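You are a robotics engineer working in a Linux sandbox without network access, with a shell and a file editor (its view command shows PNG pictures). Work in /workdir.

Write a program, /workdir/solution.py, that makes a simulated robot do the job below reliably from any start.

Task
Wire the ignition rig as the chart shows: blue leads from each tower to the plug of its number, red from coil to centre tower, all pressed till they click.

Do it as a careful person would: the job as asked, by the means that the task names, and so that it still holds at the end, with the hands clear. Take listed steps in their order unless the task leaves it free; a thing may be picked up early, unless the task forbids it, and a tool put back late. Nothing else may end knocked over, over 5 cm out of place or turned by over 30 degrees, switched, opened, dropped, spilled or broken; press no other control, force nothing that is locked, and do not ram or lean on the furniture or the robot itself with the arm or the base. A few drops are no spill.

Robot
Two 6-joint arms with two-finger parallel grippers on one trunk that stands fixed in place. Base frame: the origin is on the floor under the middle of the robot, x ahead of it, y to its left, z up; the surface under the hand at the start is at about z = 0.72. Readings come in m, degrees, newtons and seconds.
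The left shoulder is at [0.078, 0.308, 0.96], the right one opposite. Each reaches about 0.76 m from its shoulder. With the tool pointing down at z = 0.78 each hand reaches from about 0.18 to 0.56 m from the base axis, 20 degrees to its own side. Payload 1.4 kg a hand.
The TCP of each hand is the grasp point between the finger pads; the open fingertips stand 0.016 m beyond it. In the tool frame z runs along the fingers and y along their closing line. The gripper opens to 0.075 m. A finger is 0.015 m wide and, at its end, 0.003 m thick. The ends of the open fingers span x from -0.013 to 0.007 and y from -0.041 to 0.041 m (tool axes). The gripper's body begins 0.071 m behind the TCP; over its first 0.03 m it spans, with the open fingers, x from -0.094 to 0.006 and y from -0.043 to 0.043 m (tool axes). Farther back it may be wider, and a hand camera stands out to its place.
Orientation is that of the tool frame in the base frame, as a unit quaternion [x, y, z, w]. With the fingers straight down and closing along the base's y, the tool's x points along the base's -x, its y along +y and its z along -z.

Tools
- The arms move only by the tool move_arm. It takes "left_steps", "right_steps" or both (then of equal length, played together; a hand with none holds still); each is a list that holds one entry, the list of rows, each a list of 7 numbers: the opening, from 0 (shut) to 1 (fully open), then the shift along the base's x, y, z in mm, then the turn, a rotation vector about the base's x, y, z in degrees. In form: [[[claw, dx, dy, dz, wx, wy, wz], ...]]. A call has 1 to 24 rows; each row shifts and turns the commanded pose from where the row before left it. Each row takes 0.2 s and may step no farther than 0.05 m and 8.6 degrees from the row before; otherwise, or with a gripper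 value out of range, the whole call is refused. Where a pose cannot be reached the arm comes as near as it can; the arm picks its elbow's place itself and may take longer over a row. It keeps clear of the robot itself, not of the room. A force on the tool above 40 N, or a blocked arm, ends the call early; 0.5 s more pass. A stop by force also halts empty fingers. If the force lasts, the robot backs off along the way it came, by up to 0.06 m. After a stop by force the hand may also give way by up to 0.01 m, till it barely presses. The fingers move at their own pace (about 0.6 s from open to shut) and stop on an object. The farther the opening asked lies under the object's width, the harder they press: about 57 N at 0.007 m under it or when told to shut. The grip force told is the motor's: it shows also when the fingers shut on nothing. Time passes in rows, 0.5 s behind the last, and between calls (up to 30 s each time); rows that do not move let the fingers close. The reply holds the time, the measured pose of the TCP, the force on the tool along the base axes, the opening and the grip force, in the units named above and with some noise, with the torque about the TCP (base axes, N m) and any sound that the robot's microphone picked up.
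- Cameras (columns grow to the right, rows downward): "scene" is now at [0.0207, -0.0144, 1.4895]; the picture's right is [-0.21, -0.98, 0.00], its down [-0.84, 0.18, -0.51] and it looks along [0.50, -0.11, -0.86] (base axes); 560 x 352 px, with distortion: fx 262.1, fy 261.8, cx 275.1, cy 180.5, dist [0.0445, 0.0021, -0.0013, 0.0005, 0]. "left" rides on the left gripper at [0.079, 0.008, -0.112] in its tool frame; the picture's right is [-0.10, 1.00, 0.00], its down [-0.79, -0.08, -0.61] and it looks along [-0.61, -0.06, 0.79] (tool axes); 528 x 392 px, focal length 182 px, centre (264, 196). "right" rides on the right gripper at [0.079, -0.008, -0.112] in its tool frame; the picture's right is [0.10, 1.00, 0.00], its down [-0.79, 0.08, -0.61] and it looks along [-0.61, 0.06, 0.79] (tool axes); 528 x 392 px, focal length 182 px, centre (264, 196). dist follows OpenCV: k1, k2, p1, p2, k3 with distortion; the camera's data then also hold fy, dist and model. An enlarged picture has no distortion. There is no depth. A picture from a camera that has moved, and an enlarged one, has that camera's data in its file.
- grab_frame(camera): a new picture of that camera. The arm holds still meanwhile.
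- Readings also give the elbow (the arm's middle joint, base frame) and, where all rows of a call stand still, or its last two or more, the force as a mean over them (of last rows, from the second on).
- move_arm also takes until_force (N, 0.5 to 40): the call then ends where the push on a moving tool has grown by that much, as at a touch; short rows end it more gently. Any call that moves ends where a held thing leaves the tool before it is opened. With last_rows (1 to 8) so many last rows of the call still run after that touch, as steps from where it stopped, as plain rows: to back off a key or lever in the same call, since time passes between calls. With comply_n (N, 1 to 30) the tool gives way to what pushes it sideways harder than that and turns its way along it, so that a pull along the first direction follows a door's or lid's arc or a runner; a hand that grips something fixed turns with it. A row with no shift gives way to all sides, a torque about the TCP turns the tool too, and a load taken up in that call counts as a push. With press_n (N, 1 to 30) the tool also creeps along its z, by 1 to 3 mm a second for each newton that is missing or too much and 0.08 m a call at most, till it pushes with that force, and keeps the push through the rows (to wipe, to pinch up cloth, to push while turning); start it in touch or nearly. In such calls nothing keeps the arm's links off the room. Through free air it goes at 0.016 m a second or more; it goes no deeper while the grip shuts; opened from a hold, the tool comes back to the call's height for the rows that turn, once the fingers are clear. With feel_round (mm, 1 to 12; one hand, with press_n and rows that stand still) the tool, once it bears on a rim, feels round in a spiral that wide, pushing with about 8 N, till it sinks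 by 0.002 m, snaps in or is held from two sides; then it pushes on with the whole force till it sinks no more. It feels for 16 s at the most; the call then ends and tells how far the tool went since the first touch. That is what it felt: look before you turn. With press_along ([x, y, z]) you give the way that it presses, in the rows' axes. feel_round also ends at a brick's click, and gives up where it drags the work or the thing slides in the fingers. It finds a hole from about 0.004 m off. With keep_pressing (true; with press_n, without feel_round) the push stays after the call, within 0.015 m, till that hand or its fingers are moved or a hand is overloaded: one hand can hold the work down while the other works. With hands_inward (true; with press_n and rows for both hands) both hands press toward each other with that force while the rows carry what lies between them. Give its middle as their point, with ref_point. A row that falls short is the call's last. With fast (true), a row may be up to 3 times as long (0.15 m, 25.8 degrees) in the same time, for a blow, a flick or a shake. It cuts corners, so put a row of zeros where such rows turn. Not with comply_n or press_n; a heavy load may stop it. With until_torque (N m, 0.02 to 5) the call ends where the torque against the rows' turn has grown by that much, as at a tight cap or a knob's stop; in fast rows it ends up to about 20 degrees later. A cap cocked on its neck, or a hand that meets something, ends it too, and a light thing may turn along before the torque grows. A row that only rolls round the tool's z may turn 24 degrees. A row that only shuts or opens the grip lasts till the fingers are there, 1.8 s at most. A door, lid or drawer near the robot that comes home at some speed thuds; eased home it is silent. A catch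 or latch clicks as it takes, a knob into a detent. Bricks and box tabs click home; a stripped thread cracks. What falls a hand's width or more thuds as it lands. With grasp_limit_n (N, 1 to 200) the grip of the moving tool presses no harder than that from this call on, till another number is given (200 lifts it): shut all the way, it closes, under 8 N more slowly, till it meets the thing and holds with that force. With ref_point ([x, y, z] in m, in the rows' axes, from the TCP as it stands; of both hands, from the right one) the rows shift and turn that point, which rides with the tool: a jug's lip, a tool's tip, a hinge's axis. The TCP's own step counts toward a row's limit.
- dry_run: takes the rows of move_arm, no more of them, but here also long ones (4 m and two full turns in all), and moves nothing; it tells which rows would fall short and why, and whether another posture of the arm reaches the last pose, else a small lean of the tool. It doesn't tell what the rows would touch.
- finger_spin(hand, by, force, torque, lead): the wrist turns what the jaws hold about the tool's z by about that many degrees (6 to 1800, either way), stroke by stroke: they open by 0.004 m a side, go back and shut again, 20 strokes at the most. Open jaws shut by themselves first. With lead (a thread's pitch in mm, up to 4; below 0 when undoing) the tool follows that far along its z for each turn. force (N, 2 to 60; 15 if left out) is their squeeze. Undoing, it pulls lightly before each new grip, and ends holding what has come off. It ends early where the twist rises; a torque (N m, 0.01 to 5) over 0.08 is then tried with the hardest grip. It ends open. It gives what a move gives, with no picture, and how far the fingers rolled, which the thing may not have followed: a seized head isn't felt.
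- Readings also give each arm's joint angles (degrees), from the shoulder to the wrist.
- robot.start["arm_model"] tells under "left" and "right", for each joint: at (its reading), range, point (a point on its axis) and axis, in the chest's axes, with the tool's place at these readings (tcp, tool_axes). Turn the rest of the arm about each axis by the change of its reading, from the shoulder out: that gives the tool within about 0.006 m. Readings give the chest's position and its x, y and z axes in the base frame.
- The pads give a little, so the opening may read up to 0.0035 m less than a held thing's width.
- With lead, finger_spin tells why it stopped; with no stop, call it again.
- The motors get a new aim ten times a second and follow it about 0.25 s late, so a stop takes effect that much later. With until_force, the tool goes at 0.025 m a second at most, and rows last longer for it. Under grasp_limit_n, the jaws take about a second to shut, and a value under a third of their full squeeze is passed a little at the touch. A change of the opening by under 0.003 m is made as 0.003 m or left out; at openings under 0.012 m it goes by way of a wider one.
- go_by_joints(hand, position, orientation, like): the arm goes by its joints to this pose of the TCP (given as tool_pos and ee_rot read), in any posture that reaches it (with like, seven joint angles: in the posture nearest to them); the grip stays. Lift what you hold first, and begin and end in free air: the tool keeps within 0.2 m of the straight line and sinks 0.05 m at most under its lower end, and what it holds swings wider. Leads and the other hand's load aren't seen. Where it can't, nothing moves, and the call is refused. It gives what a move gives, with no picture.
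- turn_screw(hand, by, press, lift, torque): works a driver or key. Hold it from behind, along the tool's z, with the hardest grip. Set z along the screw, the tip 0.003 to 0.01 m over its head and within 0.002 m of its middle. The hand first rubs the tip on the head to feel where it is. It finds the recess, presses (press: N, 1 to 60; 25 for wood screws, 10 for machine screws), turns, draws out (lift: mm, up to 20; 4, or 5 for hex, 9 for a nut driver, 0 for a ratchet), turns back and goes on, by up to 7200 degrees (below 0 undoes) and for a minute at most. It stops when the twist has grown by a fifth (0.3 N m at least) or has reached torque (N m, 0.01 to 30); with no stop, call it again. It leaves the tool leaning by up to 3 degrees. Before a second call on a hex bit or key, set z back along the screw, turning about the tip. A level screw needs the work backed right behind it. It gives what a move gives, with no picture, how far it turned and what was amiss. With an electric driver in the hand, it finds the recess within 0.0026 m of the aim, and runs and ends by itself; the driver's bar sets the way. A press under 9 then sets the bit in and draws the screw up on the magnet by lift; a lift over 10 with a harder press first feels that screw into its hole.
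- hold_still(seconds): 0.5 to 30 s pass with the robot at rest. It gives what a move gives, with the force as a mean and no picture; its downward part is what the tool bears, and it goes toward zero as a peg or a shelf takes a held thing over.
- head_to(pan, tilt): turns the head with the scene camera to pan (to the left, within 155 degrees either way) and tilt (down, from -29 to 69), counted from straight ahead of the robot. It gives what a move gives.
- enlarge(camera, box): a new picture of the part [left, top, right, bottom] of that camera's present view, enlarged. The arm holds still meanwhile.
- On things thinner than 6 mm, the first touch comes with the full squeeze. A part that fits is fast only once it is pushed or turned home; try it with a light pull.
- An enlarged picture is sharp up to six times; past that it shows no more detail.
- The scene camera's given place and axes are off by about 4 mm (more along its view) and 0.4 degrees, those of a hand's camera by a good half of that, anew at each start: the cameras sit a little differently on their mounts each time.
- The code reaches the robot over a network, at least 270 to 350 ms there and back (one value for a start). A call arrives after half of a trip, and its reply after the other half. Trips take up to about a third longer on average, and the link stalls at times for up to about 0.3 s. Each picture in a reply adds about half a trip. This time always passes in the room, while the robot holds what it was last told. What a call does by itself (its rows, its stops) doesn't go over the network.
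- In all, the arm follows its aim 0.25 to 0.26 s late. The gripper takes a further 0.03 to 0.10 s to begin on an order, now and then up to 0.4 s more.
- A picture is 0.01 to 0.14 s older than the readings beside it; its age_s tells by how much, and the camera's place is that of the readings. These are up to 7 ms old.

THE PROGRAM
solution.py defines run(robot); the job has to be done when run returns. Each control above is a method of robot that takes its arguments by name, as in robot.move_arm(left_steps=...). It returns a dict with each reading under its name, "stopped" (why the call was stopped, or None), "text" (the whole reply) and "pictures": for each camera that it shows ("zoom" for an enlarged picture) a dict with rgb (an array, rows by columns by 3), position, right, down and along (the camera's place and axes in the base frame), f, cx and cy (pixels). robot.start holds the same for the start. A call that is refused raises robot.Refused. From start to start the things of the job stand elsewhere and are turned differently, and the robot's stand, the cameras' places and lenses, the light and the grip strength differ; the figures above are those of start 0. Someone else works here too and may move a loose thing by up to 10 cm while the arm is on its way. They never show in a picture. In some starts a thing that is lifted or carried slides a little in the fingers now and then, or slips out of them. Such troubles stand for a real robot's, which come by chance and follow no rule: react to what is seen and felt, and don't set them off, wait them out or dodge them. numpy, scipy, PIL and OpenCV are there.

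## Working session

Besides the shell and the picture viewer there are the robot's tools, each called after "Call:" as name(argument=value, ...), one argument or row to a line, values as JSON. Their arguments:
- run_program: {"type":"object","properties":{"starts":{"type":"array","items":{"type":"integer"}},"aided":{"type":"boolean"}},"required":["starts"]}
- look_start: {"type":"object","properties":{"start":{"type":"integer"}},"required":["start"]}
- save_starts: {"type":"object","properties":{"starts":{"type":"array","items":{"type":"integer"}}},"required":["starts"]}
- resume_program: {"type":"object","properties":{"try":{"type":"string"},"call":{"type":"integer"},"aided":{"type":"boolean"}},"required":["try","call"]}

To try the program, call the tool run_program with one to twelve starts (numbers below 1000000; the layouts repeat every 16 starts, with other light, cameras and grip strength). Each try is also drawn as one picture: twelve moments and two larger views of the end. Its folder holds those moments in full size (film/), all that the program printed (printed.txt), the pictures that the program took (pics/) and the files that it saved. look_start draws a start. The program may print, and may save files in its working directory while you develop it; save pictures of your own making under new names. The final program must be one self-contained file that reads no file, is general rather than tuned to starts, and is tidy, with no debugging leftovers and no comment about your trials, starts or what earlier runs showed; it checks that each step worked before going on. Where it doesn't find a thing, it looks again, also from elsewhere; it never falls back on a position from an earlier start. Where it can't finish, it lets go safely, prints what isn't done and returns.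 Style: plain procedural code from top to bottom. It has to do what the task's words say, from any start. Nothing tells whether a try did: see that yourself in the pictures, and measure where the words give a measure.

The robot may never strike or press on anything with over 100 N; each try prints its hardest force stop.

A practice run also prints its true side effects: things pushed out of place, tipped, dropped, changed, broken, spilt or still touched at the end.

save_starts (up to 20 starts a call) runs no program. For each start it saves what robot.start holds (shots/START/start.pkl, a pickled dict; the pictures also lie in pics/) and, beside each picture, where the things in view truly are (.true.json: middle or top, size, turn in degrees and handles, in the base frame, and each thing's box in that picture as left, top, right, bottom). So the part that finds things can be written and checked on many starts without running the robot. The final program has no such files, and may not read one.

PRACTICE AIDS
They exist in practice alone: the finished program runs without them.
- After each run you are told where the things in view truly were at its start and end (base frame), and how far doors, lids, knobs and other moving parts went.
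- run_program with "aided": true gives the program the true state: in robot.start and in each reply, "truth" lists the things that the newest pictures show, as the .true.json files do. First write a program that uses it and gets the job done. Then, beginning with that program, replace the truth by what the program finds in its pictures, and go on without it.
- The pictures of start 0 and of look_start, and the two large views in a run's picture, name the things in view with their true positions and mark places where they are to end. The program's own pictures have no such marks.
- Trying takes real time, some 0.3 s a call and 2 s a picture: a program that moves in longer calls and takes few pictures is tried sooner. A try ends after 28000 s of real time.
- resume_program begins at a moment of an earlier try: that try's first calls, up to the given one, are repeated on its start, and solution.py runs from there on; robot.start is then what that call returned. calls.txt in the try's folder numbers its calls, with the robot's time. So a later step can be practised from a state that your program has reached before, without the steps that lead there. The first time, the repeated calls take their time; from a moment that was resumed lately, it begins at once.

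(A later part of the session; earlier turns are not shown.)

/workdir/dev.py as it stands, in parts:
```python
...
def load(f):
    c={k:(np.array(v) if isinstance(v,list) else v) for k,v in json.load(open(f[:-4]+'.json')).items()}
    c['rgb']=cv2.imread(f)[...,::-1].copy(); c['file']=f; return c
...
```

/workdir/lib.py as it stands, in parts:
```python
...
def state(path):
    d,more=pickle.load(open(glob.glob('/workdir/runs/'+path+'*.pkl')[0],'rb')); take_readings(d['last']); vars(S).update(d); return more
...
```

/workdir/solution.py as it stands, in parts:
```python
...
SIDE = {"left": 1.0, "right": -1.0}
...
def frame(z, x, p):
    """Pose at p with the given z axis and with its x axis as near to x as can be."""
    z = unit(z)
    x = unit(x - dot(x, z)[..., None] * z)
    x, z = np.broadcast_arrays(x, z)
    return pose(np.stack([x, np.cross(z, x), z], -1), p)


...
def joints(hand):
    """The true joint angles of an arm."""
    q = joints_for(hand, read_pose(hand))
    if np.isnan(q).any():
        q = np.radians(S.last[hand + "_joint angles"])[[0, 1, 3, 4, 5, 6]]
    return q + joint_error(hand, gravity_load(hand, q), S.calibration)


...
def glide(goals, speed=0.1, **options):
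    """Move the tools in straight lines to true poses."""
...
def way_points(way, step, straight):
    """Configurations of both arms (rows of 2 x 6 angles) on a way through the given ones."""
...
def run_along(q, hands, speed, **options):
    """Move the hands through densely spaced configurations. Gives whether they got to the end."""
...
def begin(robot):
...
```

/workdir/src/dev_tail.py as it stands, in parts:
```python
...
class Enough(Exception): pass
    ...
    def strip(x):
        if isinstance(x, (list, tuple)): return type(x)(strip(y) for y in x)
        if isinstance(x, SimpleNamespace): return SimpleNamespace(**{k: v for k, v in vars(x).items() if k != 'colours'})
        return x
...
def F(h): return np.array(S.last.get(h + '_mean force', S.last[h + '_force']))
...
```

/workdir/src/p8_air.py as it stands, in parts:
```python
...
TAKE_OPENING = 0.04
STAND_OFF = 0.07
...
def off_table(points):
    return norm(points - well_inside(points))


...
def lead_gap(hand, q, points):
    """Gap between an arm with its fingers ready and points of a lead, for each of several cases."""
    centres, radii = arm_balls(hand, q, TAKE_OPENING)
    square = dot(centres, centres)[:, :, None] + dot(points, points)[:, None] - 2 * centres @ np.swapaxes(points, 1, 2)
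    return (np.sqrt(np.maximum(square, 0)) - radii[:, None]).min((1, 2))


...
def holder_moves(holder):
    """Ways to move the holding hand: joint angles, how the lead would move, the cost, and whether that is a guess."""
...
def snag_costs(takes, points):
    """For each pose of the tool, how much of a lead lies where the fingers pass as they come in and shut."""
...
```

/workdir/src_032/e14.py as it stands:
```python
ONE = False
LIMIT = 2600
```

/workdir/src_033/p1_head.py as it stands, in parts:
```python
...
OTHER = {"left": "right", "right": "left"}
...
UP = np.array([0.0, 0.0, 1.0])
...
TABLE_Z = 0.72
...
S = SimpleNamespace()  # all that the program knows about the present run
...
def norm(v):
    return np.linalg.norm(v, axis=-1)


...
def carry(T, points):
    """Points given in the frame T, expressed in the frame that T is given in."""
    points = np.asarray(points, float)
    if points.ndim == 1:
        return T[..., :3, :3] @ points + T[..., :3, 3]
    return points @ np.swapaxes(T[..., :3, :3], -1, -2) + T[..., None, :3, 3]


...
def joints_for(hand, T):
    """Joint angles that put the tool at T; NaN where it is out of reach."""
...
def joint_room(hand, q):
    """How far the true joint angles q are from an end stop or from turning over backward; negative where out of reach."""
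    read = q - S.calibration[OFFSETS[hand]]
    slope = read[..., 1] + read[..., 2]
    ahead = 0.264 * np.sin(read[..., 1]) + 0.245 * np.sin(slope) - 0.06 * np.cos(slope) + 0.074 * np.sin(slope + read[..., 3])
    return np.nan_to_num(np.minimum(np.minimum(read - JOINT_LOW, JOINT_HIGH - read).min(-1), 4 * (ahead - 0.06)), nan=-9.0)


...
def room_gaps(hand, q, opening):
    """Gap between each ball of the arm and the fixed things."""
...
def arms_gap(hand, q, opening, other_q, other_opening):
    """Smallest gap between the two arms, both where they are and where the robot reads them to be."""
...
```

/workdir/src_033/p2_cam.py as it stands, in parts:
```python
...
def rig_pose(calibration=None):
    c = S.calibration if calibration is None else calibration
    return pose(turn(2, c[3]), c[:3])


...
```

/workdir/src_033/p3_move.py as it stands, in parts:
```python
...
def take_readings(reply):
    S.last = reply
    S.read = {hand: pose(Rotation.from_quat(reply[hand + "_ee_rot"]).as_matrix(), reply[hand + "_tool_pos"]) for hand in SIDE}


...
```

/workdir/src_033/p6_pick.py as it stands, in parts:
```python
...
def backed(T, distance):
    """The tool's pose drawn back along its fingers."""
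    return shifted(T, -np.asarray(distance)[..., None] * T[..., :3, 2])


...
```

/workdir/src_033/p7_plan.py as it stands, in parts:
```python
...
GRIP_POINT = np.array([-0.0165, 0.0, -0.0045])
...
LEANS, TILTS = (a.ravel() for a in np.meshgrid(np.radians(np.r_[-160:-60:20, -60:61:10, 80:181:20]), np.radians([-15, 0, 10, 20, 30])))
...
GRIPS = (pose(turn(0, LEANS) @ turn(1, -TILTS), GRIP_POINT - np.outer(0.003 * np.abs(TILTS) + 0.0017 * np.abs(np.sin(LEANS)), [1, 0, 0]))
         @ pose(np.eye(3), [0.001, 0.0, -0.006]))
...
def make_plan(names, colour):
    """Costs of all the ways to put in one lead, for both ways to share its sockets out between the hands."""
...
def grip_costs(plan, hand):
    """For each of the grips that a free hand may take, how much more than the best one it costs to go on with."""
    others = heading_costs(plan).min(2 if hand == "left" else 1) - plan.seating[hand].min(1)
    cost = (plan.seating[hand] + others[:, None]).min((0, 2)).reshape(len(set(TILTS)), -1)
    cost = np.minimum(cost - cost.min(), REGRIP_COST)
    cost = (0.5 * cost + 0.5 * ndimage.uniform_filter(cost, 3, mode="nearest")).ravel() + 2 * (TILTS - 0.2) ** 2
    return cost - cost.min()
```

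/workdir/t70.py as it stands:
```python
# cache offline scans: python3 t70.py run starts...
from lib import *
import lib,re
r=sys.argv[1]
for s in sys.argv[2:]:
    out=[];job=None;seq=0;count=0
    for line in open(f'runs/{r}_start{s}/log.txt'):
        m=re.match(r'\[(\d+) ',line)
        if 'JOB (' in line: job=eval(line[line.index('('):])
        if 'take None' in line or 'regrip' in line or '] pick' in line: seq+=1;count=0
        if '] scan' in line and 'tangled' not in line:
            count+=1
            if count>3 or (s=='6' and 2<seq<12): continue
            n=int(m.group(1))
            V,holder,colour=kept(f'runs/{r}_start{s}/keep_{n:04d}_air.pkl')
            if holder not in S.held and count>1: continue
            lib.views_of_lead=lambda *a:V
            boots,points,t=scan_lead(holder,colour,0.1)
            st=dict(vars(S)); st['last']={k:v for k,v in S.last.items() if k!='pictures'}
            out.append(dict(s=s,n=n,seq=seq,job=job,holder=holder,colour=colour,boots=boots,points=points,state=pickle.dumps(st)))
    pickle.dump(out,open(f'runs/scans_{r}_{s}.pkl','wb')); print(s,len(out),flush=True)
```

```bash
cd /workdir && cat src/p3_move.py; cat /tmp/a1 /tmp/a2
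```

```text
# ---------------------------------------------------------------- moving

USUAL_REST = np.radians([-40.0, -20.0, 100.0, 60.0, 90.0, 0.0])


def take_readings(reply):
    S.last = reply
    S.read = {hand: pose(Rotation.from_quat(reply[hand + "_ee_rot"]).as_matrix(), reply[hand + "_tool_pos"]) for hand in SIDE}


def call(name, **arguments):
    reply = getattr(S.robot, name)(**arguments)
    if "time_s" in reply:
        take_readings(reply)
    S.clicks += "snap" in str(reply.get("heard"))
    S.pops += "pop" in str(reply.get("heard"))
    return reply


def read_pose(hand):
    return S.read[hand]


def joints(hand):
    """The true joint angles of an arm."""
    q = joints_for(hand, read_pose(hand))
    if np.isnan(q).any():
        q = np.radians(S.last[hand + "_joint angles"])[[0, 1, 3, 4, 5, 6]]
    return q + joint_error(hand, gravity_load(hand, q), S.calibration)


def tool(hand):
    """The true pose of a hand's tool."""
    return forward(hand, joints(hand))


def opening(hand):
    return S.last[hand + "_opening"]


def as_read(hand, q):
    """The tool's pose as the robot reads it at the true joint angles q."""
    return forward(hand, q - joint_error(hand, gravity_load(hand, q - S.calibration[OFFSETS[hand]]), S.calibration))


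def play(paths, origin=None, **options):
    """Send each hand through its list of poses (as read), one to a row. Gives the reason for a stop, or None.

    The rows start from the measured pose, or from origin where the robot is known to aim elsewhere.
    """
    length = max(len(path) for path in paths.values())
    steps = {}
    for hand, path in paths.items():
        poses = np.array([read_pose(hand) if origin is None else origin] + list(path) + [path[-1]] * (length - len(path)))
        shifts = np.diff(poses[:, :3, 3], axis=0) * 1000
        turns = np.degrees(rotvec(poses[1:, :3, :3] @ np.swapaxes(poses[:-1, :3, :3], -1, -2)))
        claw = np.full((length, 1), np.clip(S.claw[hand] / FULL_OPENING, 0, 1))
        steps[hand + "_steps"] = np.hstack([claw, shifts, turns])
    parts = 1 + np.max([np.maximum(norm(rows[:, 1:4]) / 45, norm(rows[:, 4:]) / 8) for rows in steps.values()], 0).astype(int)
    for key, rows in steps.items():
        steps[key] = np.repeat(np.c_[rows[:, 0], rows[:, 1:] / parts[:, None]], parts, 0).round(4).tolist()
    for first in range(0, parts.sum(), 24):
        reply = call("move_arm", **{key: [rows[first:first + 24]] for key, rows in steps.items()}, **options)
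        if reply["stopped"]:
            return reply["stopped"]
    return None


def stay(hand, rows=1, **options):
    return play({hand: [read_pose(hand)] * rows}, **options)


def wait(seconds):
    call("hold_still", seconds=max(0.5, seconds))


def set_grip(hand, width, **options):
    S.claw[hand] = width
    stay(hand, **options)


def eased(count):
    """Fractions of a way for so many rows, slow at both ends."""
    t = np.arange(1, count + 1) / count
    return 0.4 * t + 0.6 * t * t * (3 - 2 * t)


def between(A, B, fractions):
    """Poses on the straight way from A to B."""
    t = np.asarray(fractions)[:, None]
    return pose(rotation(t * rotvec(B[:3, :3] @ A[:3, :3].T)) @ A[:3, :3], A[:3, 3] + t * (B[:3, 3] - A[:3, 3]))


def glide(goals, speed=0.1, **options):
    """Move the tools in straight lines to true poses."""
    ways = {hand: (read_pose(hand), as_read(hand, joints_for(hand, T))) for hand, T in goals.items()}
    if any(np.isnan(B).any() for _, B in ways.values()):
        return "out of reach"
    count = max(max(norm(B[:3, 3] - A[:3, 3]) / (0.2 * speed), norm(rotvec(B[:3, :3] @ A[:3, :3].T)) / min(0.1, 1.2 * speed))
                for A, B in ways.values())
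    return play({hand: between(A, B, eased(int(count) + 1)) for hand, (A, B) in ways.items()}, **options)


def settle(hand, T, point=np.zeros(3), tolerance=0.001, tries=4):
    """Correct the aim until a point of the tool has come to rest where the true pose T has it."""
    goal = as_read(hand, joints_for(hand, T))
    if np.isnan(goal).any():
        return False
    for attempt in range(tries + 1):
        now = read_pose(hand)
        shift, twist = carry(goal, point) - carry(now, point), rotvec(goal[:3, :3] @ now[:3, :3].T)
        if norm(shift) < tolerance and norm(twist) < 0.035:
            return True
        if attempt == tries or norm(shift) > 0.03 or norm(twist) > 0.25:
            return False
        R = rotation(0.5 * twist) @ now[:3, :3]
        if play({hand: [pose(R, carry(now, point) + 0.7 * shift - R @ point)]}):
            return False


def reach_for(hand, q, places, point=np.zeros(3)):
    """The joint angles q with shoulder and elbow changed so that a point of the tool comes to the places."""
    q = q.copy()
    for _ in range(4):
        p = carry(forward(hand, q[:, None] + 1e-4 * np.eye(4, 6) * [1, 1, 1, 0, 0, 0]), point)
        J = (p[:, :3] - p[:, 3:]) / 1e-4
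        q[:, :3] += np.linalg.solve(J @ np.swapaxes(J, 1, 2) + 1e-4 * np.eye(3), J @ (places - p[:, 3])[..., None])[..., 0]
    return q


def way_points(way, step, straight):
    """Configurations of both arms (rows of 2 x 6 angles) on a way through the given ones."""
    pieces = [np.linspace(a, b, int(np.abs(b - a).max() / step) + 2) for a, b in zip(way, way[1:])]
    for piece in pieces if straight else []:
        for k, hand in enumerate(SIDE):
            piece[:, k] = reach_for(hand, piece[:, k], np.linspace(*forward(hand, piece[[0, -1], k])[:, :3, 3], len(piece)))
    return np.concatenate([pieces[0][:1]] + [piece[1:] for piece in pieces])


def strand_gap(hand, q, width):
    """Gap between an arm and the cables that are already plugged."""
    if not len(S.strands):
        return np.ones(q.shape[:-1])
    centres, radii = arm_balls(hand, q, width)
    return (cKDTree(S.strands).query(centres, distance_upper_bound=0.12)[0].clip(max=1) - radii).min(-1)


def way_lack(way, moving, extra):
    """How much room a way of both arms lacks, beyond what its two ends lack."""
    q = way_points(way, 0.07, extra is not None)
    width = {hand: max(opening(hand), S.claw[hand]) for hand in SIDE}
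    gaps = [1.5 * (arms_gap("left", q[:, 0], width["left"], q[:, 1], width["right"]) - 0.03)]
    for k, hand in enumerate(SIDE):
        if hand in moving:
            gaps.append(room_gaps(hand, q[:, k], width[hand]).min(-1) - 0.035)
            gaps.append(strand_gap(hand, q[:, k], width[hand]) - 0.02)
            gaps.append(0.3 * np.minimum(joint_room(hand, q[:, k]), q[:, k, 2] - 0.3) - 0.01)
    if extra:
        gaps += list(extra(dict(zip(SIDE, (q[:, 0], q[:, 1])))))
    gaps, gone = np.array(gaps), np.r_[0, np.cumsum(np.abs(np.diff(q, axis=0)).max((1, 2)))]
    allowed = np.minimum(0, np.minimum(gaps[:, :1] + 0.05 * gone, gaps[:, -1:] + 0.05 * (gone[-1] - gone)))
    lack = np.maximum(allowed - gaps - 0.004, 0)
    return lack.max() + lack.sum(0).mean()


def find_way(start, end, moving, extra):
    """The least lack of room on a way from start to end, and the configurations of both arms on that way."""
    free = np.array([[hand in moving] for hand in SIDE])
    best = trial = (way_lack([start, end], moving, extra), [start, end])
    for attempt in range(600):
        if best[0] <= 0.00002 * max(attempt - 50, 0):
            break
        phase = attempt % 150
        if phase < 35 or len(trial[1]) == 2:
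            spread = 0.1 + 0.014 * min(phase, 35)
            vias = [start + (t + S.random.normal(0, spread / 3, (2, 1))) * (end - start) - [0, spread, spread / 2, 0, 0, 0]
                    + S.random.normal(0, spread, (2, 6)) for t in ((0.5,) if attempt < 14 else (0.25, 0.75))]
        else:
            vias = [q + S.random.normal(0, S.random.uniform(0.05, 0.35), (2, 6)) * (S.random.random((2, 6)) < 0.4) for q in trial[1][1:-1]]
        way = [start] + [np.where(free, np.clip(q, JOINT_LOW + 0.1, JOINT_HIGH - 0.1), start) for q in vias] + [end]
        lack = way_lack(way, moving, extra)
        if lack < trial[0] or phase == 0:
            trial = (lack, way)
        best = min(best, trial, key=lambda found: found[0])
    for _ in range(25 * (len(best[1]) > 2)):  # shorten the detour
        way = np.array(best[1])
        way[1:-1] += S.random.uniform(0, 0.3, (1, 2, 6)) * (np.linspace(start, end, len(way)) - way)[1:-1]
        best = min((way_lack(way, moving, extra), way), best, key=lambda found: found[0])
    say('   way', attempt, round(best[0], 3)) if attempt > 60 else 0
    return best


def travel(goals, speed=0.2, extra=None, most_lack=0.02, **options):
    """Move to true joint angles on a way that keeps clear of things, and back again if something bars it.

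    With a load, extra(q) gives its gaps, and the TCPs go in straight pieces.
    """
    start = np.array([joints(hand) for hand in SIDE])
    end = np.array([goals.get(hand, start[k]) for k, hand in enumerate(SIDE)])
    lack, way = (np.inf, None) if np.isnan(end).any() else find_way(start, end, goals, extra)
    if lack > most_lack:
        S.trail = (np.array([start, start]), list(goals))
        return False
    S.trail = (way_points(way, 0.005, extra is not None), list(goals))
    if run_along(*S.trail, speed, **options):
        return all(norm(joints(hand) - q) < 0.3 for hand, q in goals.items())
    S.stops += 1
    retrace()
    return False


def run_along(q, hands, speed, **options):
    """Move the hands through densely spaced configurations. Gives whether they got to the end."""
    poses = {hand: as_read(hand, q[:, k]) for k, hand in enumerate(SIDE) if hand in hands}
    cost = np.max([np.maximum(norm(np.diff(T[:, :3, 3], axis=0)) / (0.2 * min(speed, 0.17)),
                              norm(rotvec(T[1:, :3, :3] @ np.swapaxes(T[:-1, :3, :3], -1, -2))) / min(0.1, 0.8 * speed))
                   for T in poses.values()], 0)
    cost = np.r_[0, np.cumsum(cost)]
    rows = np.minimum(np.searchsorted(cost, eased(int(cost[-1]) + 2) * cost[-1] - 1e-9), len(q) - 1)
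    return not play({hand: T[rows] for hand, T in poses.items()}, **options)


def retrace():
    """Go back along the last way, which frees whatever was caught on it."""
    q, hands = S.trail
    reached = norm(q - [joints(hand) for hand in SIDE]).sum(1).argmin()
    say('retrace', reached, len(q))
    return run_along(q[max(reached, 1)::-1], hands, 0.1)


def choose_rests():
    """For each arm a high posture that leaves the scene camera a free view of the bench."""
    bench = carry(rig_pose(), [[x, y, 0.73] for x in (-0.14, 0.05, 0.3) for y in np.arange(-0.33, 0.4, 0.06)])
    for hand in SIDE:
        q = np.clip(USUAL_REST + S.random.normal(0, 0.3, (400, 6)) * [1.3, 0.6, 1, 1, 0.5, 0], JOINT_LOW + 0.15, JOINT_HIGH - 0.15)
        q = q[(room_gaps(hand, q, FULL_OPENING).min(-1) > 0.045) & (q[:, 1] > -0.65)]
        centres, radii = arm_balls(hand, q, FULL_OPENING)
        gap = sight_gap(camera_now("scene")[:3, 3], bench, centres[:, None], radii).min(-1)
        S.rest[hand] = q[(np.minimum(gap, 0.02) - 0.02 * norm(q - USUAL_REST)).argmax()]


def rest(*hands):
    return all([travel({hand: S.rest[hand]}) for hand in hands if norm(joints(hand) - S.rest[hand]) > 0.1])


def begin(robot):
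    S.robot = robot
    take_readings(robot.start)
    S.random = np.random.default_rng(0)
    S.calibration = np.zeros(len(CALIBRATION_SPREAD))
    S.calibration[0] = 0.5
    S.covariance = np.diag(CALIBRATION_SPREAD ** 2)
    S.claw = {hand: FULL_OPENING for hand in SIDE}
    S.rest = {hand: USUAL_REST for hand in SIDE}
    S.hand_view = make_view("left", robot.start["pictures"]["left"])
    S.chart = (0.23, 0.0, 0.0, 0.3)
    S.plugged = {}
    S.held = {}
    S.clicks = S.pops = S.stops = 0
    S.missed = []
    S.strands = S.loose = S.in_the_way = np.zeros((0, 3))
    S.moved_aside = 0
Traceback (most recent call last):
  File "/workdir/t70.py", line 9, in <module>
    if 'JOB (' in line: job=eval(line[line.index('('):])
                            ~~~~^^^^^^^^^^^^^^^^^^^^^^^^
  File "<string>", line 1
    (tower 1, plug 1)
     ^^^^^^^
SyntaxError: invalid syntax. Perhaps you forgot a comma?
Traceback (most recent call last):
  File "/workdir/t70.py", line 9, in <module>
    if 'JOB (' in line: job=eval(line[line.index('('):])
                            ~~~~^^^^^^^^^^^^^^^^^^^^^^^^
  File "<string>", line 1
    (tower 1, plug 1)
     ^^^^^^^
SyntaxError: invalid syntax. Perhaps you forgot a comma?
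```

```bash
cd /workdir && sed -i "s/job=eval(line\[line.index('('):\])/job=tuple(line[line.index('(')+1:line.index(')')].split(', '))/" t70.py && (python3 t70.py 033 0 1 2 3 4 5 > /tmp/a1 2>&1 & python3 t70.py 033 6 8 9 11 12 15 > /tmp/a2 2>&1; wait); cat /tmp/a1 /tmp/a2
```

```text
Still running in the background as job /tmp/bash_jobs.1000/25f4c04cf51a (pid 12691).
```

```bash
cd /workdir; cat /tmp/a1 /tmp/a2; ls -la runs/scans_*; ps aux | grep t70 | head
```

```text
0 23
1 22
2 14
3 20
4 26
5 23
6 31
8 27
9 20
11 20
12 23
-rw-r--r-- 1 agent agent 1456950 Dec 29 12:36 runs/scans_033_0.pkl
-rw-r--r-- 1 agent agent 1256666 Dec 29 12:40 runs/scans_033_1.pkl
-rw-r--r-- 1 agent agent 1219560 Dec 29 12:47 runs/scans_033_11.pkl
-rw-r--r-- 1 agent agent 1473031 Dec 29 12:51 runs/scans_033_12.pkl
-rw-r--r-- 1 agent agent  835068 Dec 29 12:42 runs/scans_033_2.pkl
-rw-r--r-- 1 agent agent 1166268 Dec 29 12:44 runs/scans_033_3.pkl
-rw-r--r-- 1 agent agent 1505426 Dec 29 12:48 runs/scans_033_4.pkl
-rw-r--r-- 1 agent agent 1632252 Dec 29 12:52 runs/scans_033_5.pkl
-rw-r--r-- 1 agent agent 2108272 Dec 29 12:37 runs/scans_033_6.pkl
-rw-r--r-- 1 agent agent 1613474 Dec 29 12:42 runs/scans_033_8.pkl
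-rw-r--r-- 1 agent agent 1106124 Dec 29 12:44 runs/scans_033_9.pkl
agent    13026  0.0  0.0   4320  2704 ?        S    12:54   0:00 grep t70
```

```bash
cd /workdir && cat > t71.py <<'E'
# variants of choose_take on cached scans
from lib import *
import lib
def cases(run='033',held=True,first=True):
    seen=set()
    for f in sorted(glob.glob(f'runs/scans_{run}_*.pkl')):
        for c in pickle.load(open(f,'rb')):
            st=pickle.loads(c['state'])
            if (c['holder'] in st['held'])!=held or not c['boots'] or (first and (c['s'],c['seq']) in seen): continue
            seen.add((c['s'],c['seq'])); take_readings(st['last']); vars(S).update(st)
            yield SimpleNamespace(**c)
def parts(holder,B,points,grip_cost,G=GRIPS,reps=1,snag=1,lead=1,top=70):
    hand=OTHER[holder]; best=(np.inf,)
    sn=snag_costs(B@G,points)*snag; first=grip_cost+sn; grips=np.argsort(first)[:top]
    for _ in range(reps):
        q,moves,move_cost,guessed=holder_moves(holder)
        takes=moves[:,None]@B@G[grips]
        near,far=joints_for(hand,takes),joints_for(hand,backed(takes,STAND_OFF))
        room=np.minimum(np.minimum(joint_room(hand,near),joint_room(hand,far)+0.08),np.nan_to_num(near[...,2])-0.4)
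        c1=30*np.maximum(0.3-room,0)**2+99*(room<0.1); c2=25*np.maximum(0.97-takes[...,2,3],0)+10*off_table(takes[...,:3,3])
        cost=move_cost[:,None]+first[grips]+c1+c2
        order=np.argsort(cost+S.random.uniform(0,1.5,cost.shape),None)[:700]
        m,g=np.unravel_index(order[cost.ravel()[order]<50],cost.shape)
        if not len(m): continue
        others=carry(moves[m],points[norm(points-carry(B,GRIP_POINT))>0.035]); c3=c4=0
        for P in (near[m,g],far[m,g]):
            gap=np.minimum(arms_gap(hand,P,TAKE_OPENING,q[m],0.01),room_gaps(hand,P,TAKE_OPENING).min(1))
            c3=c3+60*np.maximum(0.04-gap,0)+99*(gap<0.018); c4=c4+lead*100*np.maximum(0.018-lead_gap(hand,P,others),0)
        t=cost[m,g]+c3+c4; k=t.argmin(); i=grips[g[k]]
        if t[k]<best[0]: best=(t[k],'%4.1f%s[mv%.1f gr%.1f sn%.1f rm%.1f pl%.1f gap%.1f ld%.1f l%d t%d z%.2f]'%(t[k],'g' if guessed[m[k]] else ' ',move_cost[m[k]],grip_cost[i],sn[i],c1[m[k],g[k]],c2[m[k],g[k]],c3[k],c4[k],np.degrees(LEANS[i%len(LEANS)]),np.degrees(TILTS[i%len(LEANS)]),takes[m[k],g[k],2,3]))
    return best[-1]
if __name__=='__main__':
    for c in cases():
        plan=make_plan(c.job,c.colour); gc=grip_costs(plan,OTHER[c.holder]); B=c.boots[0]
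        r=parts(c.holder,B,c.points,gc)
        if r==np.inf or float(r[:5].strip('g['))>3.5:
            print(c.s,c.n,c.holder[0],'p%.0f t%.0f'%(np.degrees(np.arcsin(B[2,2])),np.degrees(np.arcsin(-B[2,0]))),r,'| dense',parts(c.holder,B,c.points,gc,reps=8),flush=True)
E
python3 t71.py
```

```text
0 492 l p10 t-30  7.3g[mv2.9 gr2.9 sn0.1 rm1.2 pl0.0 gap0.0 ld0.4 l0 t0 z1.08] | dense  5.0g[mv3.0 gr0.2 sn0.4 rm1.0 pl0.3 gap0.0 ld0.2 l0 t29 z1.07]
0 641 l p-72 t18  4.4g[mv2.4 gr0.7 sn0.0 rm0.0 pl0.0 gap0.0 ld1.3 l-40 t29 z1.00] | dense  4.4g[mv2.0 gr0.3 sn0.2 rm0.0 pl0.0 gap0.0 ld1.9 l-20 t29 z0.98]
0 1067 r p45 t-2  7.6g[mv3.0 gr0.7 sn2.8 rm0.3 pl0.0 gap0.0 ld0.8 l-29 t20 z1.08] | dense  7.5g[mv3.0 gr0.7 sn2.8 rm0.1 pl0.0 gap0.0 ld0.8 l-29 t20 z1.03]
0 1298 l p51 t39  4.8g[mv1.8 gr3.0 sn0.0 rm0.0 pl0.0 gap0.0 ld0.0 l50 t-14 z1.09] | dense  4.6 [mv0.7 gr3.0 sn0.0 rm0.4 pl0.5 gap0.0 ld0.0 l50 t-14 z1.01]
1 608 l p70 t20  4.2 [mv0.0 gr3.6 sn0.0 rm0.0 pl0.0 gap0.0 ld0.6 l-80 t0 z1.02] | dense  3.9g[mv2.5 gr1.1 sn0.0 rm0.2 pl0.0 gap0.0 ld0.0 l-50 t0 z1.25]
11 265 l p47 t43  4.2 [mv0.1 gr3.3 sn0.0 rm0.0 pl0.1 gap0.4 ld0.3 l-80 t0 z0.98] | dense  3.7 [mv0.1 gr3.3 sn0.0 rm0.0 pl0.0 gap0.0 ld0.3 l-80 t0 z0.99]
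11 652 r p83 t6  5.3g[mv2.4 gr2.7 sn0.0 rm0.0 pl0.0 gap0.0 ld0.2 l-59 t10 z1.21] | dense  4.7g[mv2.3 gr2.0 sn0.0 rm0.0 pl0.3 gap0.0 ld0.1 l-50 t0 z1.22]
12 1088 r p-72 t-18  6.8g[mv2.5 gr3.6 sn0.0 rm0.0 pl0.0 gap0.0 ld0.6 l80 t0 z1.08] | dense  6.6g[mv2.3 gr3.6 sn0.0 rm0.1 pl0.0 gap0.0 ld0.7 l80 t10 z1.06]
12 1335 r p20 t-68 inf | dense  4.0g[mv3.1 gr0.2 sn0.0 rm0.7 pl0.0 gap0.0 ld0.1 l-29 t29 z1.13]
15 114 l p-71 t16  3.8g[mv1.7 gr0.9 sn0.5 rm0.0 pl0.0 gap0.0 ld0.8 l40 t29 z1.02] | dense  3.8g[mv1.6 gr0.9 sn0.5 rm0.0 pl0.0 gap0.0 ld0.8 l40 t29 z1.06]
15 290 l p74 t16  6.7 [mv0.3 gr4.0 sn0.4 rm1.2 pl0.0 gap0.0 ld0.8 l-80 t0 z1.01] | dense  5.9 [mv0.1 gr4.0 sn0.4 rm0.6 pl0.0 gap0.0 ld0.8 l-80 t0 z0.98]
3 344 l p33 t-56 inf | dense 107.7g[mv3.1 gr1.7 sn0.0 rm0.4 pl0.0 gap102.2 ld0.4 l-50 t29 z1.07]
3 556 r p80 t-7  3.8g[mv2.2 gr1.5 sn0.0 rm0.1 pl0.0 gap0.0 ld0.0 l-59 t20 z1.18] | dense  3.2g[mv1.7 gr1.5 sn0.0 rm0.0 pl0.0 gap0.0 ld0.0 l-59 t20 z1.14]
3 956 r p-60 t-13  4.9 [mv0.0 gr2.2 sn2.0 rm0.0 pl0.0 gap0.0 ld0.6 l59 t29 z1.07] | dense  4.9 [mv0.0 gr2.2 sn2.0 rm0.0 pl0.0 gap0.0 ld0.6 l59 t29 z1.11]
3 1411 r p63 t-24 13.8g[mv2.8 gr1.2 sn7.0 rm0.9 pl0.0 gap0.0 ld1.9 l59 t0 z1.15] | dense 10.6g[mv2.7 gr0.2 sn3.4 rm1.1 pl0.0 gap0.0 ld3.2 l40 t20 z1.22]
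4 188 l p-26 t-59 18.3 [mv1.3 gr0.8 sn12.0 rm0.3 pl0.5 gap1.3 ld2.2 l50 t10 z1.11] | dense 14.5g[mv3.0 gr2.5 sn7.0 rm0.8 pl0.3 gap0.0 ld1.0 l-80 t10 z1.16]
4 757 r p28 t58  4.4 [mv0.5 gr3.5 sn0.0 rm0.4 pl0.0 gap0.0 ld0.0 l50 t-14 z1.07] | dense  3.7 [mv0.0 gr3.5 sn0.0 rm0.1 pl0.0 gap0.0 ld0.0 l50 t-14 z1.08]
4 953 r p-50 t-40 10.7g[mv2.2 gr5.8 sn0.8 rm0.3 pl0.7 gap0.0 ld0.8 l-100 t-14 z1.26] | dense 10.0g[mv2.0 gr5.8 sn0.8 rm0.5 pl0.2 gap0.0 ld0.8 l-100 t-14 z1.21]
4 1127 l p17 t-55  8.2g[mv2.4 gr5.3 sn0.0 rm0.0 pl0.5 gap0.0 ld0.0 l180 t0 z1.06] | dense  6.6 [mv0.1 gr5.6 sn0.0 rm0.8 pl0.0 gap0.0 ld0.1 l-140 t-14 z1.09]
4 1196 l p13 t-65  7.3 [mv0.7 gr5.3 sn0.0 rm0.2 pl1.0 gap0.3 ld0.0 l180 t0 z1.06] | dense  7.4 [mv0.1 gr5.3 sn0.0 rm0.3 pl0.2 gap1.2 ld0.3 l160 t0 z1.05]
4 1267 l p18 t-61  8.0 [mv0.1 gr5.3 sn0.0 rm0.9 pl0.4 gap1.0 ld0.3 l160 t0 z1.05] | dense  6.9 [mv0.3 gr5.6 sn0.0 rm0.9 pl0.0 gap0.0 ld0.1 l-140 t-14 z1.07]
5 155 l p72 t-16 12.5 [mv0.1 gr3.8 sn7.0 rm0.9 pl0.3 gap0.0 ld0.3 l-80 t20 z1.00] | dense  8.2g[mv2.5 gr0.9 sn3.3 rm0.6 pl0.9 gap0.0 ld0.0 l40 t20 z1.25]
5 506 r p-27 t-46  3.9g[mv2.4 gr1.5 sn0.0 rm0.0 pl0.0 gap0.0 ld0.0 l29 t29 z1.09] | dense  4.0g[mv2.5 gr1.1 sn0.4 rm0.0 pl0.0 gap0.0 ld0.0 l20 t29 z1.07]
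5 728 r p72 t-11 12.1 [mv0.0 gr4.4 sn7.0 rm0.2 pl0.0 gap0.0 ld0.5 l80 t-14 z0.98] | dense 12.1 [mv0.0 gr4.4 sn7.0 rm0.2 pl0.0 gap0.0 ld0.5 l80 t-14 z0.98]
5 1284 r p61 t29  4.3g[mv2.2 gr1.9 sn0.0 rm0.2 pl0.0 gap0.0 ld0.0 l50 t-14 z1.18] | dense  3.7g[mv1.7 gr1.9 sn0.0 rm0.1 pl0.0 gap0.0 ld0.0 l50 t-14 z1.07]
6 110 l p-68 t-17  5.8 [mv0.0 gr5.4 sn0.0 rm0.0 pl0.0 gap0.0 ld0.5 l80 t20 z1.01] | dense  5.8 [mv0.0 gr5.4 sn0.0 rm0.0 pl0.0 gap0.0 ld0.5 l80 t20 z1.02]
6 558 l p-60 t-27  7.1 [mv0.1 gr5.7 sn0.0 rm0.9 pl0.0 gap0.0 ld0.4 l80 t0 z1.00] | dense  6.9 [mv0.1 gr5.7 sn0.0 rm0.7 pl0.0 gap0.0 ld0.4 l80 t0 z0.98]
6 706 l p-56 t-31  7.5g[mv1.6 gr5.4 sn0.0 rm0.0 pl0.0 gap0.0 ld0.5 l80 t20 z1.03] | dense  7.5g[mv1.6 gr5.4 sn0.0 rm0.1 pl0.0 gap0.0 ld0.5 l80 t20 z1.06]
6 747 l p-67 t-20  6.0 [mv0.0 gr5.5 sn0.0 rm0.0 pl0.0 gap0.0 ld0.5 l80 t29 z1.02] | dense  6.0 [mv0.0 gr5.5 sn0.0 rm0.0 pl0.0 gap0.0 ld0.5 l80 t29 z1.01]
6 776 l p-65 t-21  5.9 [mv0.0 gr5.5 sn0.0 rm0.0 pl0.0 gap0.0 ld0.4 l80 t29 z1.05] | dense  5.9 [mv0.0 gr5.5 sn0.0 rm0.0 pl0.0 gap0.0 ld0.4 l80 t29 z1.03]
6 809 l p-65 t-20  5.8 [mv0.0 gr5.5 sn0.0 rm0.0 pl0.0 gap0.0 ld0.3 l80 t29 z1.05] | dense  5.8 [mv0.0 gr5.5 sn0.0 rm0.0 pl0.0 gap0.0 ld0.3 l80 t29 z0.99]
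6 839 l p-75 t-10  6.1 [mv0.0 gr5.5 sn0.0 rm0.0 pl0.0 gap0.0 ld0.6 l80 t29 z1.02] | dense  6.0 [mv0.0 gr5.4 sn0.0 rm0.0 pl0.0 gap0.0 ld0.6 l80 t20 z1.03]
6 903 l p-56 t-32  7.1 [mv0.0 gr5.5 sn0.0 rm0.3 pl0.7 gap0.0 ld0.6 l80 t29 z1.01] | dense  7.1 [mv0.0 gr5.5 sn0.0 rm0.1 pl0.9 gap0.0 ld0.6 l80 t29 z1.04]
6 979 l p-64 t-20  6.2 [mv0.1 gr5.5 sn0.0 rm0.2 pl0.0 gap0.0 ld0.5 l80 t29 z1.08] | dense  6.0 [mv0.0 gr5.5 sn0.0 rm0.0 pl0.0 gap0.0 ld0.5 l80 t29 z1.03]
6 1034 l p-66 t-19  6.1 [mv0.0 gr5.5 sn0.0 rm0.0 pl0.0 gap0.0 ld0.5 l80 t29 z1.01] | dense  6.0 [mv0.0 gr5.5 sn0.0 rm0.0 pl0.0 gap0.0 ld0.5 l80 t29 z1.01]
6 1097 l p-58 t-31  7.5 [mv0.3 gr6.2 sn0.0 rm0.5 pl0.0 gap0.0 ld0.5 l80 t-14 z1.08] | dense  7.1 [mv0.0 gr6.2 sn0.0 rm0.3 pl0.0 gap0.0 ld0.5 l80 t-14 z1.05]
6 1196 r p-61 t-28  9.3g[mv2.9 gr5.8 sn0.0 rm0.0 pl0.0 gap0.0 ld0.6 l80 t20 z1.09] | dense  9.0g[mv2.0 gr6.2 sn0.0 rm0.3 pl0.0 gap0.0 ld0.6 l80 t-14 z1.08]
8 322 l p54 t-17  8.7 [mv0.0 gr0.7 sn7.0 rm0.3 pl0.0 gap0.0 ld0.7 l50 t10 z0.99] | dense  8.7 [mv0.0 gr0.7 sn7.0 rm0.3 pl0.0 gap0.0 ld0.7 l50 t10 z0.97]
8 701 r p40 t-50  4.5 [mv0.1 gr1.5 sn1.4 rm0.8 pl0.4 gap0.0 ld0.3 l-59 t29 z1.02] | dense  3.9 [mv0.0 gr1.5 sn1.4 rm0.6 pl0.0 gap0.0 ld0.3 l-59 t29 z1.02]
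8 927 r p-39 t-50 13.6g[mv2.1 gr1.4 sn7.0 rm0.7 pl0.0 gap1.3 ld1.1 l29 t-14 z0.97] | dense 10.9 [mv0.2 gr1.4 sn7.0 rm0.5 pl0.0 gap0.7 ld1.1 l29 t-14 z1.00]
8 1056 l p-47 t-43  7.0 [mv0.1 gr6.0 sn0.0 rm0.0 pl0.0 gap0.0 ld0.9 l-100 t29 z1.00] | dense  7.0 [mv0.1 gr6.0 sn0.0 rm0.0 pl0.0 gap0.0 ld0.9 l-100 t29 z1.01]
8 1148 l p-45 t-44  6.7 [mv0.1 gr5.8 sn0.0 rm0.0 pl0.0 gap0.0 ld0.8 l-100 t20 z1.02] | dense  6.6 [mv0.0 gr5.8 sn0.0 rm0.0 pl0.0 gap0.0 ld0.8 l-100 t20 z1.01]
8 1289 r p-50 t-38 13.8 [mv0.1 gr0.5 sn12.0 rm0.0 pl0.2 gap0.0 ld0.9 l29 t0 z1.00] | dense 13.2 [mv0.1 gr0.1 sn12.0 rm0.1 pl0.1 gap0.0 ld0.8 l20 t10 z0.97]
9 119 l p69 t-20  4.3g[mv2.3 gr1.8 sn0.0 rm0.2 pl0.0 gap0.0 ld0.0 l50 t20 z1.28] | dense  3.8g[mv2.0 gr1.2 sn0.0 rm0.6 pl0.0 gap0.0 ld0.0 l40 t29 z1.20]
9 1081 r p19 t-69  9.4g[mv3.0 gr5.7 sn0.0 rm0.7 pl0.0 gap0.0 ld0.0 l-40 t29 z1.13] | dense  5.0g[mv2.8 gr1.7 sn0.0 rm0.4 pl0.0 gap0.0 ld0.0 l-20 t29 z1.08]
```

```bash
cd /workdir && grep -h -i -r "other arm\|near the" runs/0[12]*/log.txt runs/03*/log.txt runs/01*/printed.txt 2>/dev/null | cut -c1-420 | sed -E 's/^\[[^]]*\]//' | sort | uniq -c | sort -rn | head; cat src/dev_tail.py; cat src/e14.py; grep -n checkpoint runs/033_start6/log.txt | head -5; grep -n checkpoint runs/033_start5/log.txt | head -5
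```

```text
      1    [189] STOP stopped in row 8 (left hand): the arm was blocked (arm near the other arm); the commanded pose is now the measured one

# ================= development only
import pickle, os, time, sys, glob
np.set_printoptions(precision=4, suppress=True, linewidth=200)
_call = call
LIMIT = 1e9
class Enough(Exception): pass
DEV = SimpleNamespace(n=0, log=[], t0=time.process_time())
def call(name, **arguments):
    if S.last['time_s'] > LIMIT: say('TIME'); raise Enough()
    r = _call(name, **arguments); DEV.n += 1
    if r.get('stopped'): say('STOP', r['stopped'].split('hand)')[-1][:70])
    known = ('left', 'right', 'time_s', 'chest', 'head', 'stopped', 'text', 'pictures', 'truth')
    extra = {a: b for a, b in r.items() if not a.startswith(known + ('stops so',)) and 'times' not in a and a != 'taken'}
    if extra: say(str(extra)[:200])
    if r.get('stopped') and 'blocked' in r['stopped']: keep('blocked')
    return r
def say(*a):
    import re
    t = re.sub(r'np\.\w+\(([^)]*)\)', r'\1', ' '.join(str(x) for x in a)).replace("'", '')
    print('[%d %.0fs cpu%.0f]' % (DEV.n, S.last['time_s'], time.process_time() - DEV.t0), t, flush=True, file=open('log.txt', 'a'))
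def checkpoint(tag='', **more):
    d = {k: v for k, v in vars(S).items() if k != 'robot'}; d['last'] = {a: b for a, b in S.last.items() if a != 'pictures'}
    pickle.dump((d, more), open('ck_%04d%s.pkl' % (DEV.n, tag), 'wb')); say('checkpoint', tag)
def restore(robot, path):
    d, more = pickle.load(open(glob.glob('/workdir/runs/' + path + '*.pkl')[0], 'rb')); vars(S).update(d); S.robot = robot
    DEV.n = int(path.split('ck_')[1][:4])
    return more
def savelog(): pickle.dump(DEV.log, open('log.pkl', 'wb'))
def auto(robot):
    for f in sorted(glob.glob('/workdir/runs/*/ck_*.pkl'), reverse=True):
        d, more = pickle.load(open(f, 'rb'))
        if abs(d['last']['time_s'] - robot.start['time_s']) < 3 and all(np.allclose(d['last'][h + '_tool_pos'], robot.start[h + '_tool_pos'], atol=6e-4) for h in SIDE):
            S.pops = S.stops = 0; S.in_the_way = np.zeros((0, 3)); vars(S).update(d); S.robot = robot; take_readings(robot.start); DEV.n = int(f.split('ck_')[1][:4]); print('restored', f)
            return more
    raise RuntimeError('no checkpoint')
def keep(tag, *things):
    def strip(x):
        if isinstance(x, (list, tuple)): return type(x)(strip(y) for y in x)
        if isinstance(x, SimpleNamespace): return SimpleNamespace(**{k: v for k, v in vars(x).items() if k != 'colours'})
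        return x
    st = {k: v for k, v in vars(S).items() if k not in ('robot', 'scene', 'hand_view')}; st['last'] = {a: b for a, b in S.last.items() if a != 'pictures'}
    pickle.dump((strip(things), st), open('keep_%04d_%s.pkl' % (DEV.n, tag), 'wb'))
def F(h): return np.array(S.last.get(h + '_mean force', S.last[h + '_force']))
_wire = wire
def wire(names, colour):
    import traceback
    for _ in range(4):
        try: return _wire(names, colour)
        except Enough: raise
        except Exception:
            say('CRASH', traceback.format_exc()[-900:]); DEV.crashes = getattr(DEV, 'crashes', 0) + 1
            if DEV.crashes > 2: raise Enough()
    return False
_run = run
def run(robot):
    try:
        if robot.start['time_s'] > 1:
            more = auto(robot)
            if ONE: wire(more['names'], colour_at(more['names'][0]))
            else: wire_all()
            rest(*SIDE)
        else: _run(robot)
    except Enough: pass
    print('plugged', len(S.plugged), 'time', int(S.last['time_s']), 'calls', DEV.n)
ONE = False
ONE = False
LIMIT = 2900
3:[49 129s cpu2] checkpoint 
34:[103 243s cpu20] checkpoint 
119:[170 396s cpu57] checkpoint 
121:[172 400s cpu57] checkpoint 
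238:[262 621s cpu114] checkpoint 
3:[53 148s cpu2] checkpoint 
17:[94 252s cpu10] checkpoint 
42:[148 373s cpu22] checkpoint 
161:[234 622s cpu78] checkpoint 
173:[271 723s cpu94] checkpoint 
```

```bash
cd /workdir && cat > src/e18.py <<'E'
def run(robot):
    begin(robot)
    S.calibration[:4] = 0
    k = int(round(robot.start['left_tool_pos'][0] * 1e4)) 
    for case, (a, b, off) in enumerate([((0.3, -1, -0.5), (0.3, 1, -0.5), 0.0), ((0.2, -0.5, -1), (0.2, 0.9, -0.3), 0.0), ((0.2, -0.5, -1), (0.2, 0.9, -0.3), 0.025)]):
        P = np.array([0.42, 0.0, 1.08])
        L, R = frame(np.array(a), np.array([-1., 0, -0.3]), P), frame(np.array(b), np.array([-1., 0, -0.3]), P + [off, 0, 0])
        S.claw['left'], S.claw['right'] = 0.0, 0.03
        goals = {'left': joints_for('left', backed(L, 0.0)), 'right': joints_for('right', backed(R, 0.1))}
        start = np.array([joints(h) for h in SIDE]); end = np.array([goals[h] for h in SIDE])
        print(case, np.degrees(end).round())
        run_along(way_points([start, end], 0.005, False), list(SIDE), 0.15)
        for d in np.arange(0.07, -0.011, -0.005):
            r = glide({'right': backed(R, d)}, 0.05, until_force=12)
            g = arms_gap('left', joints('left'), 0.0, joints('right'), 0.03)
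            print('  d %.3f gap %.4f' % (d, g), F('right').round(), F('left').round(), r, {k: v for k, v in S.last.items() if 'leant' in k or 'short' in k})
            if r: print(S.last['text'][:600]); break
        glide({'right': backed(R, 0.1)}, 0.1)
E
cp solution.py solution_033.py; ./mk.sh src/p[1-9]_*.py src/dev_tail.py src/e18.py; cat mk.sh
```

```text
#!/bin/bash
cd /workdir; cat "$@" > solution.py
```

Call:
run_program(
  starts=[0],
)

```text
start 0: the program crashed; ended at 26 s after 19 calls; force stops 0; side effects: none; picture: runs/034_start0/film.png
truly, at the start (base frame, m): blue ignition lead middle [0.459, 0.083, 0.751]; black boot middle [0.393, 0.079, 0.731], turned -73.0 degrees; black boot middle [0.549, 0.088, 0.727], turned -96.0 degrees; blue ignition lead middle [0.484, 0.154, 0.73]; black boot middle [0.384, 0.166, 0.728], turned 104.0 degrees; black boot middle [0.573, 0.143, 0.728], turned 17.0 degrees; blue ignition lead middle [0.533, 0.12, 0.747]; black boot middle [0.404, 0.13, 0.738], turned -51.0 degrees; black boot middle [0.674, 0.146, 0.73], turned 87.0 degrees; blue ignition lead middle [0.564, -0.359, 0.736]; black boot middle [0.403, -0.362, 0.728], turned -56.0 degrees; black boot middle [0.687, -0.31, 0.728], turned 87.0 degrees; blue ignition lead middle [0.527, -0.369, 0.736]; black boot middle [0.468, -0.448, 0.729], turned -61.0 degrees; black boot middle [0.587, -0.297, 0.729], turned 138.0 degrees; blue ignition lead middle [0.534, -0.38, 0.732]
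truly, at the end (base frame, m): blue ignition lead middle [0.459, 0.083, 0.751]; black boot middle [0.393, 0.079, 0.731], turned -73.0 degrees; black boot middle [0.549, 0.088, 0.727], turned -96.0 degrees; blue ignition lead middle [0.484, 0.154, 0.73]; black boot middle [0.384, 0.166, 0.728], turned 104.0 degrees; black boot middle [0.573, 0.143, 0.728], turned 17.0 degrees; blue ignition lead middle [0.533, 0.12, 0.747]; black boot middle [0.404, 0.13, 0.738], turned -51.0 degrees; black boot middle [0.674, 0.146, 0.73], turned 87.0 degrees; blue ignition lead middle [0.564, -0.359, 0.736]; black boot middle [0.403, -0.362, 0.728], turned -56.0 degrees; black boot middle [0.687, -0.31, 0.728], turned 87.0 degrees; blue ignition lead middle [0.527, -0.369, 0.736]; black boot middle [0.468, -0.448, 0.729], turned -61.0 degrees; black boot middle [0.587, -0.297, 0.729], turned 138.0 degrees; blue ignition lead middle [0.534, -0.38, 0.732]
0 [[23. 13. 93. 22. 46. 40.]
 [11.  4. 91. 41. 37. 28.]]
  d 0.070 gap 0.0474 [ 0. -1.  2.] [-6.  3. -2.] None {}
  d 0.065 gap 0.0392 [ 1. -1.  4.] [-6.  2. -2.] None {}
  d 0.060 gap 0.0350 [-7. -2. -5.] [-6.  3. -2.] None {}
  d 0.055 gap 0.0316 [ 5. -0.  3.] [-6.  2. -2.] None {}
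  d 0.050 gap 0.0262 [-5. -3. -1.] [-5.  2. -2.] None {}
  d 0.045 gap 0.0207 [-6. -2. -4.] [-5.  3. -1.] None {}
  d 0.040 gap 0.0153 [-7. -2. -3.] [-5.  2. -2.] None {}
  d 0.035 gap 0.0105 [ 1. -1.  3.] [-4.  2. -1.] None {}
  d 0.030 gap 0.0070 [ 0. -1.  3.] [-4.  1. -1.] None {}
  d 0.025 gap 0.0027 [-6. -2. -2.] [-3.  2. -1.] None {}
  d 0.020 gap -0.0011 [-6. -1. -1.] [-3.  2. -1.] None {}
  d 0.015 gap -0.0020 [-6. -3. -2.] [-3.  2. -0.] None {}
  d 0.010 gap -0.0045 [-6. -6. -2.] [-2.  3. -1.] None {}
  d 0.005 gap -0.0057 [-7. -8. -1.] [-1.  5. -2.] None {}
  d -0.000 gap -0.0063 [ -5. -11.   0.] [ 0.  7. -2.] None {}
  d -0.005 gap -0.0081 [ -1. -14.   4.] [ 2. 12.  0.] None {}
  d -0.010 gap -0.0095 [ -4. -19.   2.] [ 4. 14. -1.] None {}
1 [[31. nan nan nan 74. 30.]
 [ 8.  5. 98. 30. 27. 30.]]
Traceback (most recent call last):
  File "solution.py", line 2586, in run
    run_along(way_points([start, end], 0.005, False), list(SIDE), 0.15)
              ~~~~~~~~~~^^^^^^^^^^^^^^^^^^^^^^^^^^^^
  File "solution.py", line 708, in way_points
    pieces = [np.linspace(a, b, int(np.abs(b - a).max() / step) + 2) for a, b in zip(way, way[1:])]
                                ~~~^^^^^^^^^^^^^^^^^^^^^^^^^^^^
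ValueError: cannot convert float NaN to integer
```

```bash
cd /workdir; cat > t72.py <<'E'
from lib import *
for s in (0,1,2,3,4,5,6,8,9,11,12,15):
    f=sorted(glob.glob(f'runs/033_start{s}/ck_*.pkl'))[0]
    state(f[5:-4])
    R=rig_pose(); out=[]
    for hand in SIDE:
        for y in (0.2,0.28,-0.23):
            row=[]
            for x in (-0.05,0.05,0.15):
                n=4000
                T=frame(S.random.normal(0,0.6,(n,3))-UP,S.random.normal(size=(n,3)),carry(R,[x,y,TABLE_Z+0.06]))
                q=joints_for(hand,T); room=np.minimum(joint_room(hand,q),np.nan_to_num(q[:,2])-0.35)
                ok=room>0.05
                if ok.any(): ok[ok]=room_gaps(hand,q[ok],0.04).min(1)>0.02
                row.append('%2d'%np.ceil(100*ok.mean()))
            out.append('%s%+.2f:%s'%(hand[0],y,','.join(row)))
    print('%2d'%s,R[:2,3].round(2),'%3.0f'%np.degrees(np.arctan2(R[1,0],R[0,0])),' '.join(out))
E
python3 t72.py
```

```text
 0 [ 0.42 -0.13]   0 l+0.20:35,27,15 l+0.28:42,35,19 l-0.23: 0, 0, 0 r+0.20:22,12, 5 r+0.28:18, 9, 4 r-0.23:42,36,23
 1 [ 0.38 -0.14]  -1 l+0.20:34,29,20 l+0.28:42,36,25 l-0.23: 0, 0, 0 r+0.20:23,15,10 r+0.28:21,13, 5 r-0.23:41,38,30
 2 [ 0.42 -0.07]   1 l+0.20:37,30,19 l+0.28:44,38,21 l-0.23: 1, 0, 0 r+0.20:16, 6, 2 r+0.28:10, 4, 1 r-0.23:42,35,24
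 3 [ 0.38 -0.12]   2 l+0.20:33,31,22 l+0.28:40,39,29 l-0.23: 1, 0, 0 r+0.20:21,15, 9 r+0.28:18,12, 5 r-0.23:42,37,29
 4 [0.4  0.21]  45 l+0.20: 8,27,29 l+0.28: 1,28,35 l-0.23:15,10, 6 r+0.20: 1, 0, 0 r+0.28: 0, 0, 0 r-0.23:14, 4, 0
 5 [ 0.43 -0.08]   1 l+0.20:36,27,16 l+0.28:42,34,19 l-0.23: 1, 0, 0 r+0.20:15, 6, 2 r+0.28:11, 4, 1 r-0.23:41,34,21
 6 [ 0.47 -0.18]   1 l+0.20:30,17, 7 l+0.28:38,25,10 l-0.23: 0, 0, 0 r+0.20:22,10, 4 r+0.28:19, 8, 2 r-0.23:37,26,13
 8 [ 0.42 -0.08]   0 l+0.20:36,29,17 l+0.28:43,36,21 l-0.23: 1, 0, 0 r+0.20:16, 7, 3 r+0.28:12, 5, 2 r-0.23:43,37,24
 9 [ 0.42 -0.02]   1 l+0.20:36,30,20 l+0.28:44,37,22 l-0.23: 4, 1, 0 r+0.20: 9, 3, 1 r+0.28: 6, 2, 0 r-0.23:41,35,22
11 [ 0.42 -0.09]  -2 l+0.20:35,27,15 l+0.28:41,34,19 l-0.23: 1, 0, 0 r+0.20:16, 7, 3 r+0.28:12, 5, 2 r-0.23:42,37,24
12 [ 0.43 -0.09]  -2 l+0.20:35,27,14 l+0.28:42,34,17 l-0.23: 1, 0, 0 r+0.20:17, 6, 3 r+0.28:11, 5, 1 r-0.23:43,35,24
15 [ 0.42 -0.08]  -1 l+0.20:36,28,17 l+0.28:42,35,20 l-0.23: 1, 0, 0 r+0.20:16, 7, 3 r+0.28:12, 5, 2 r-0.23:43,37,24
```

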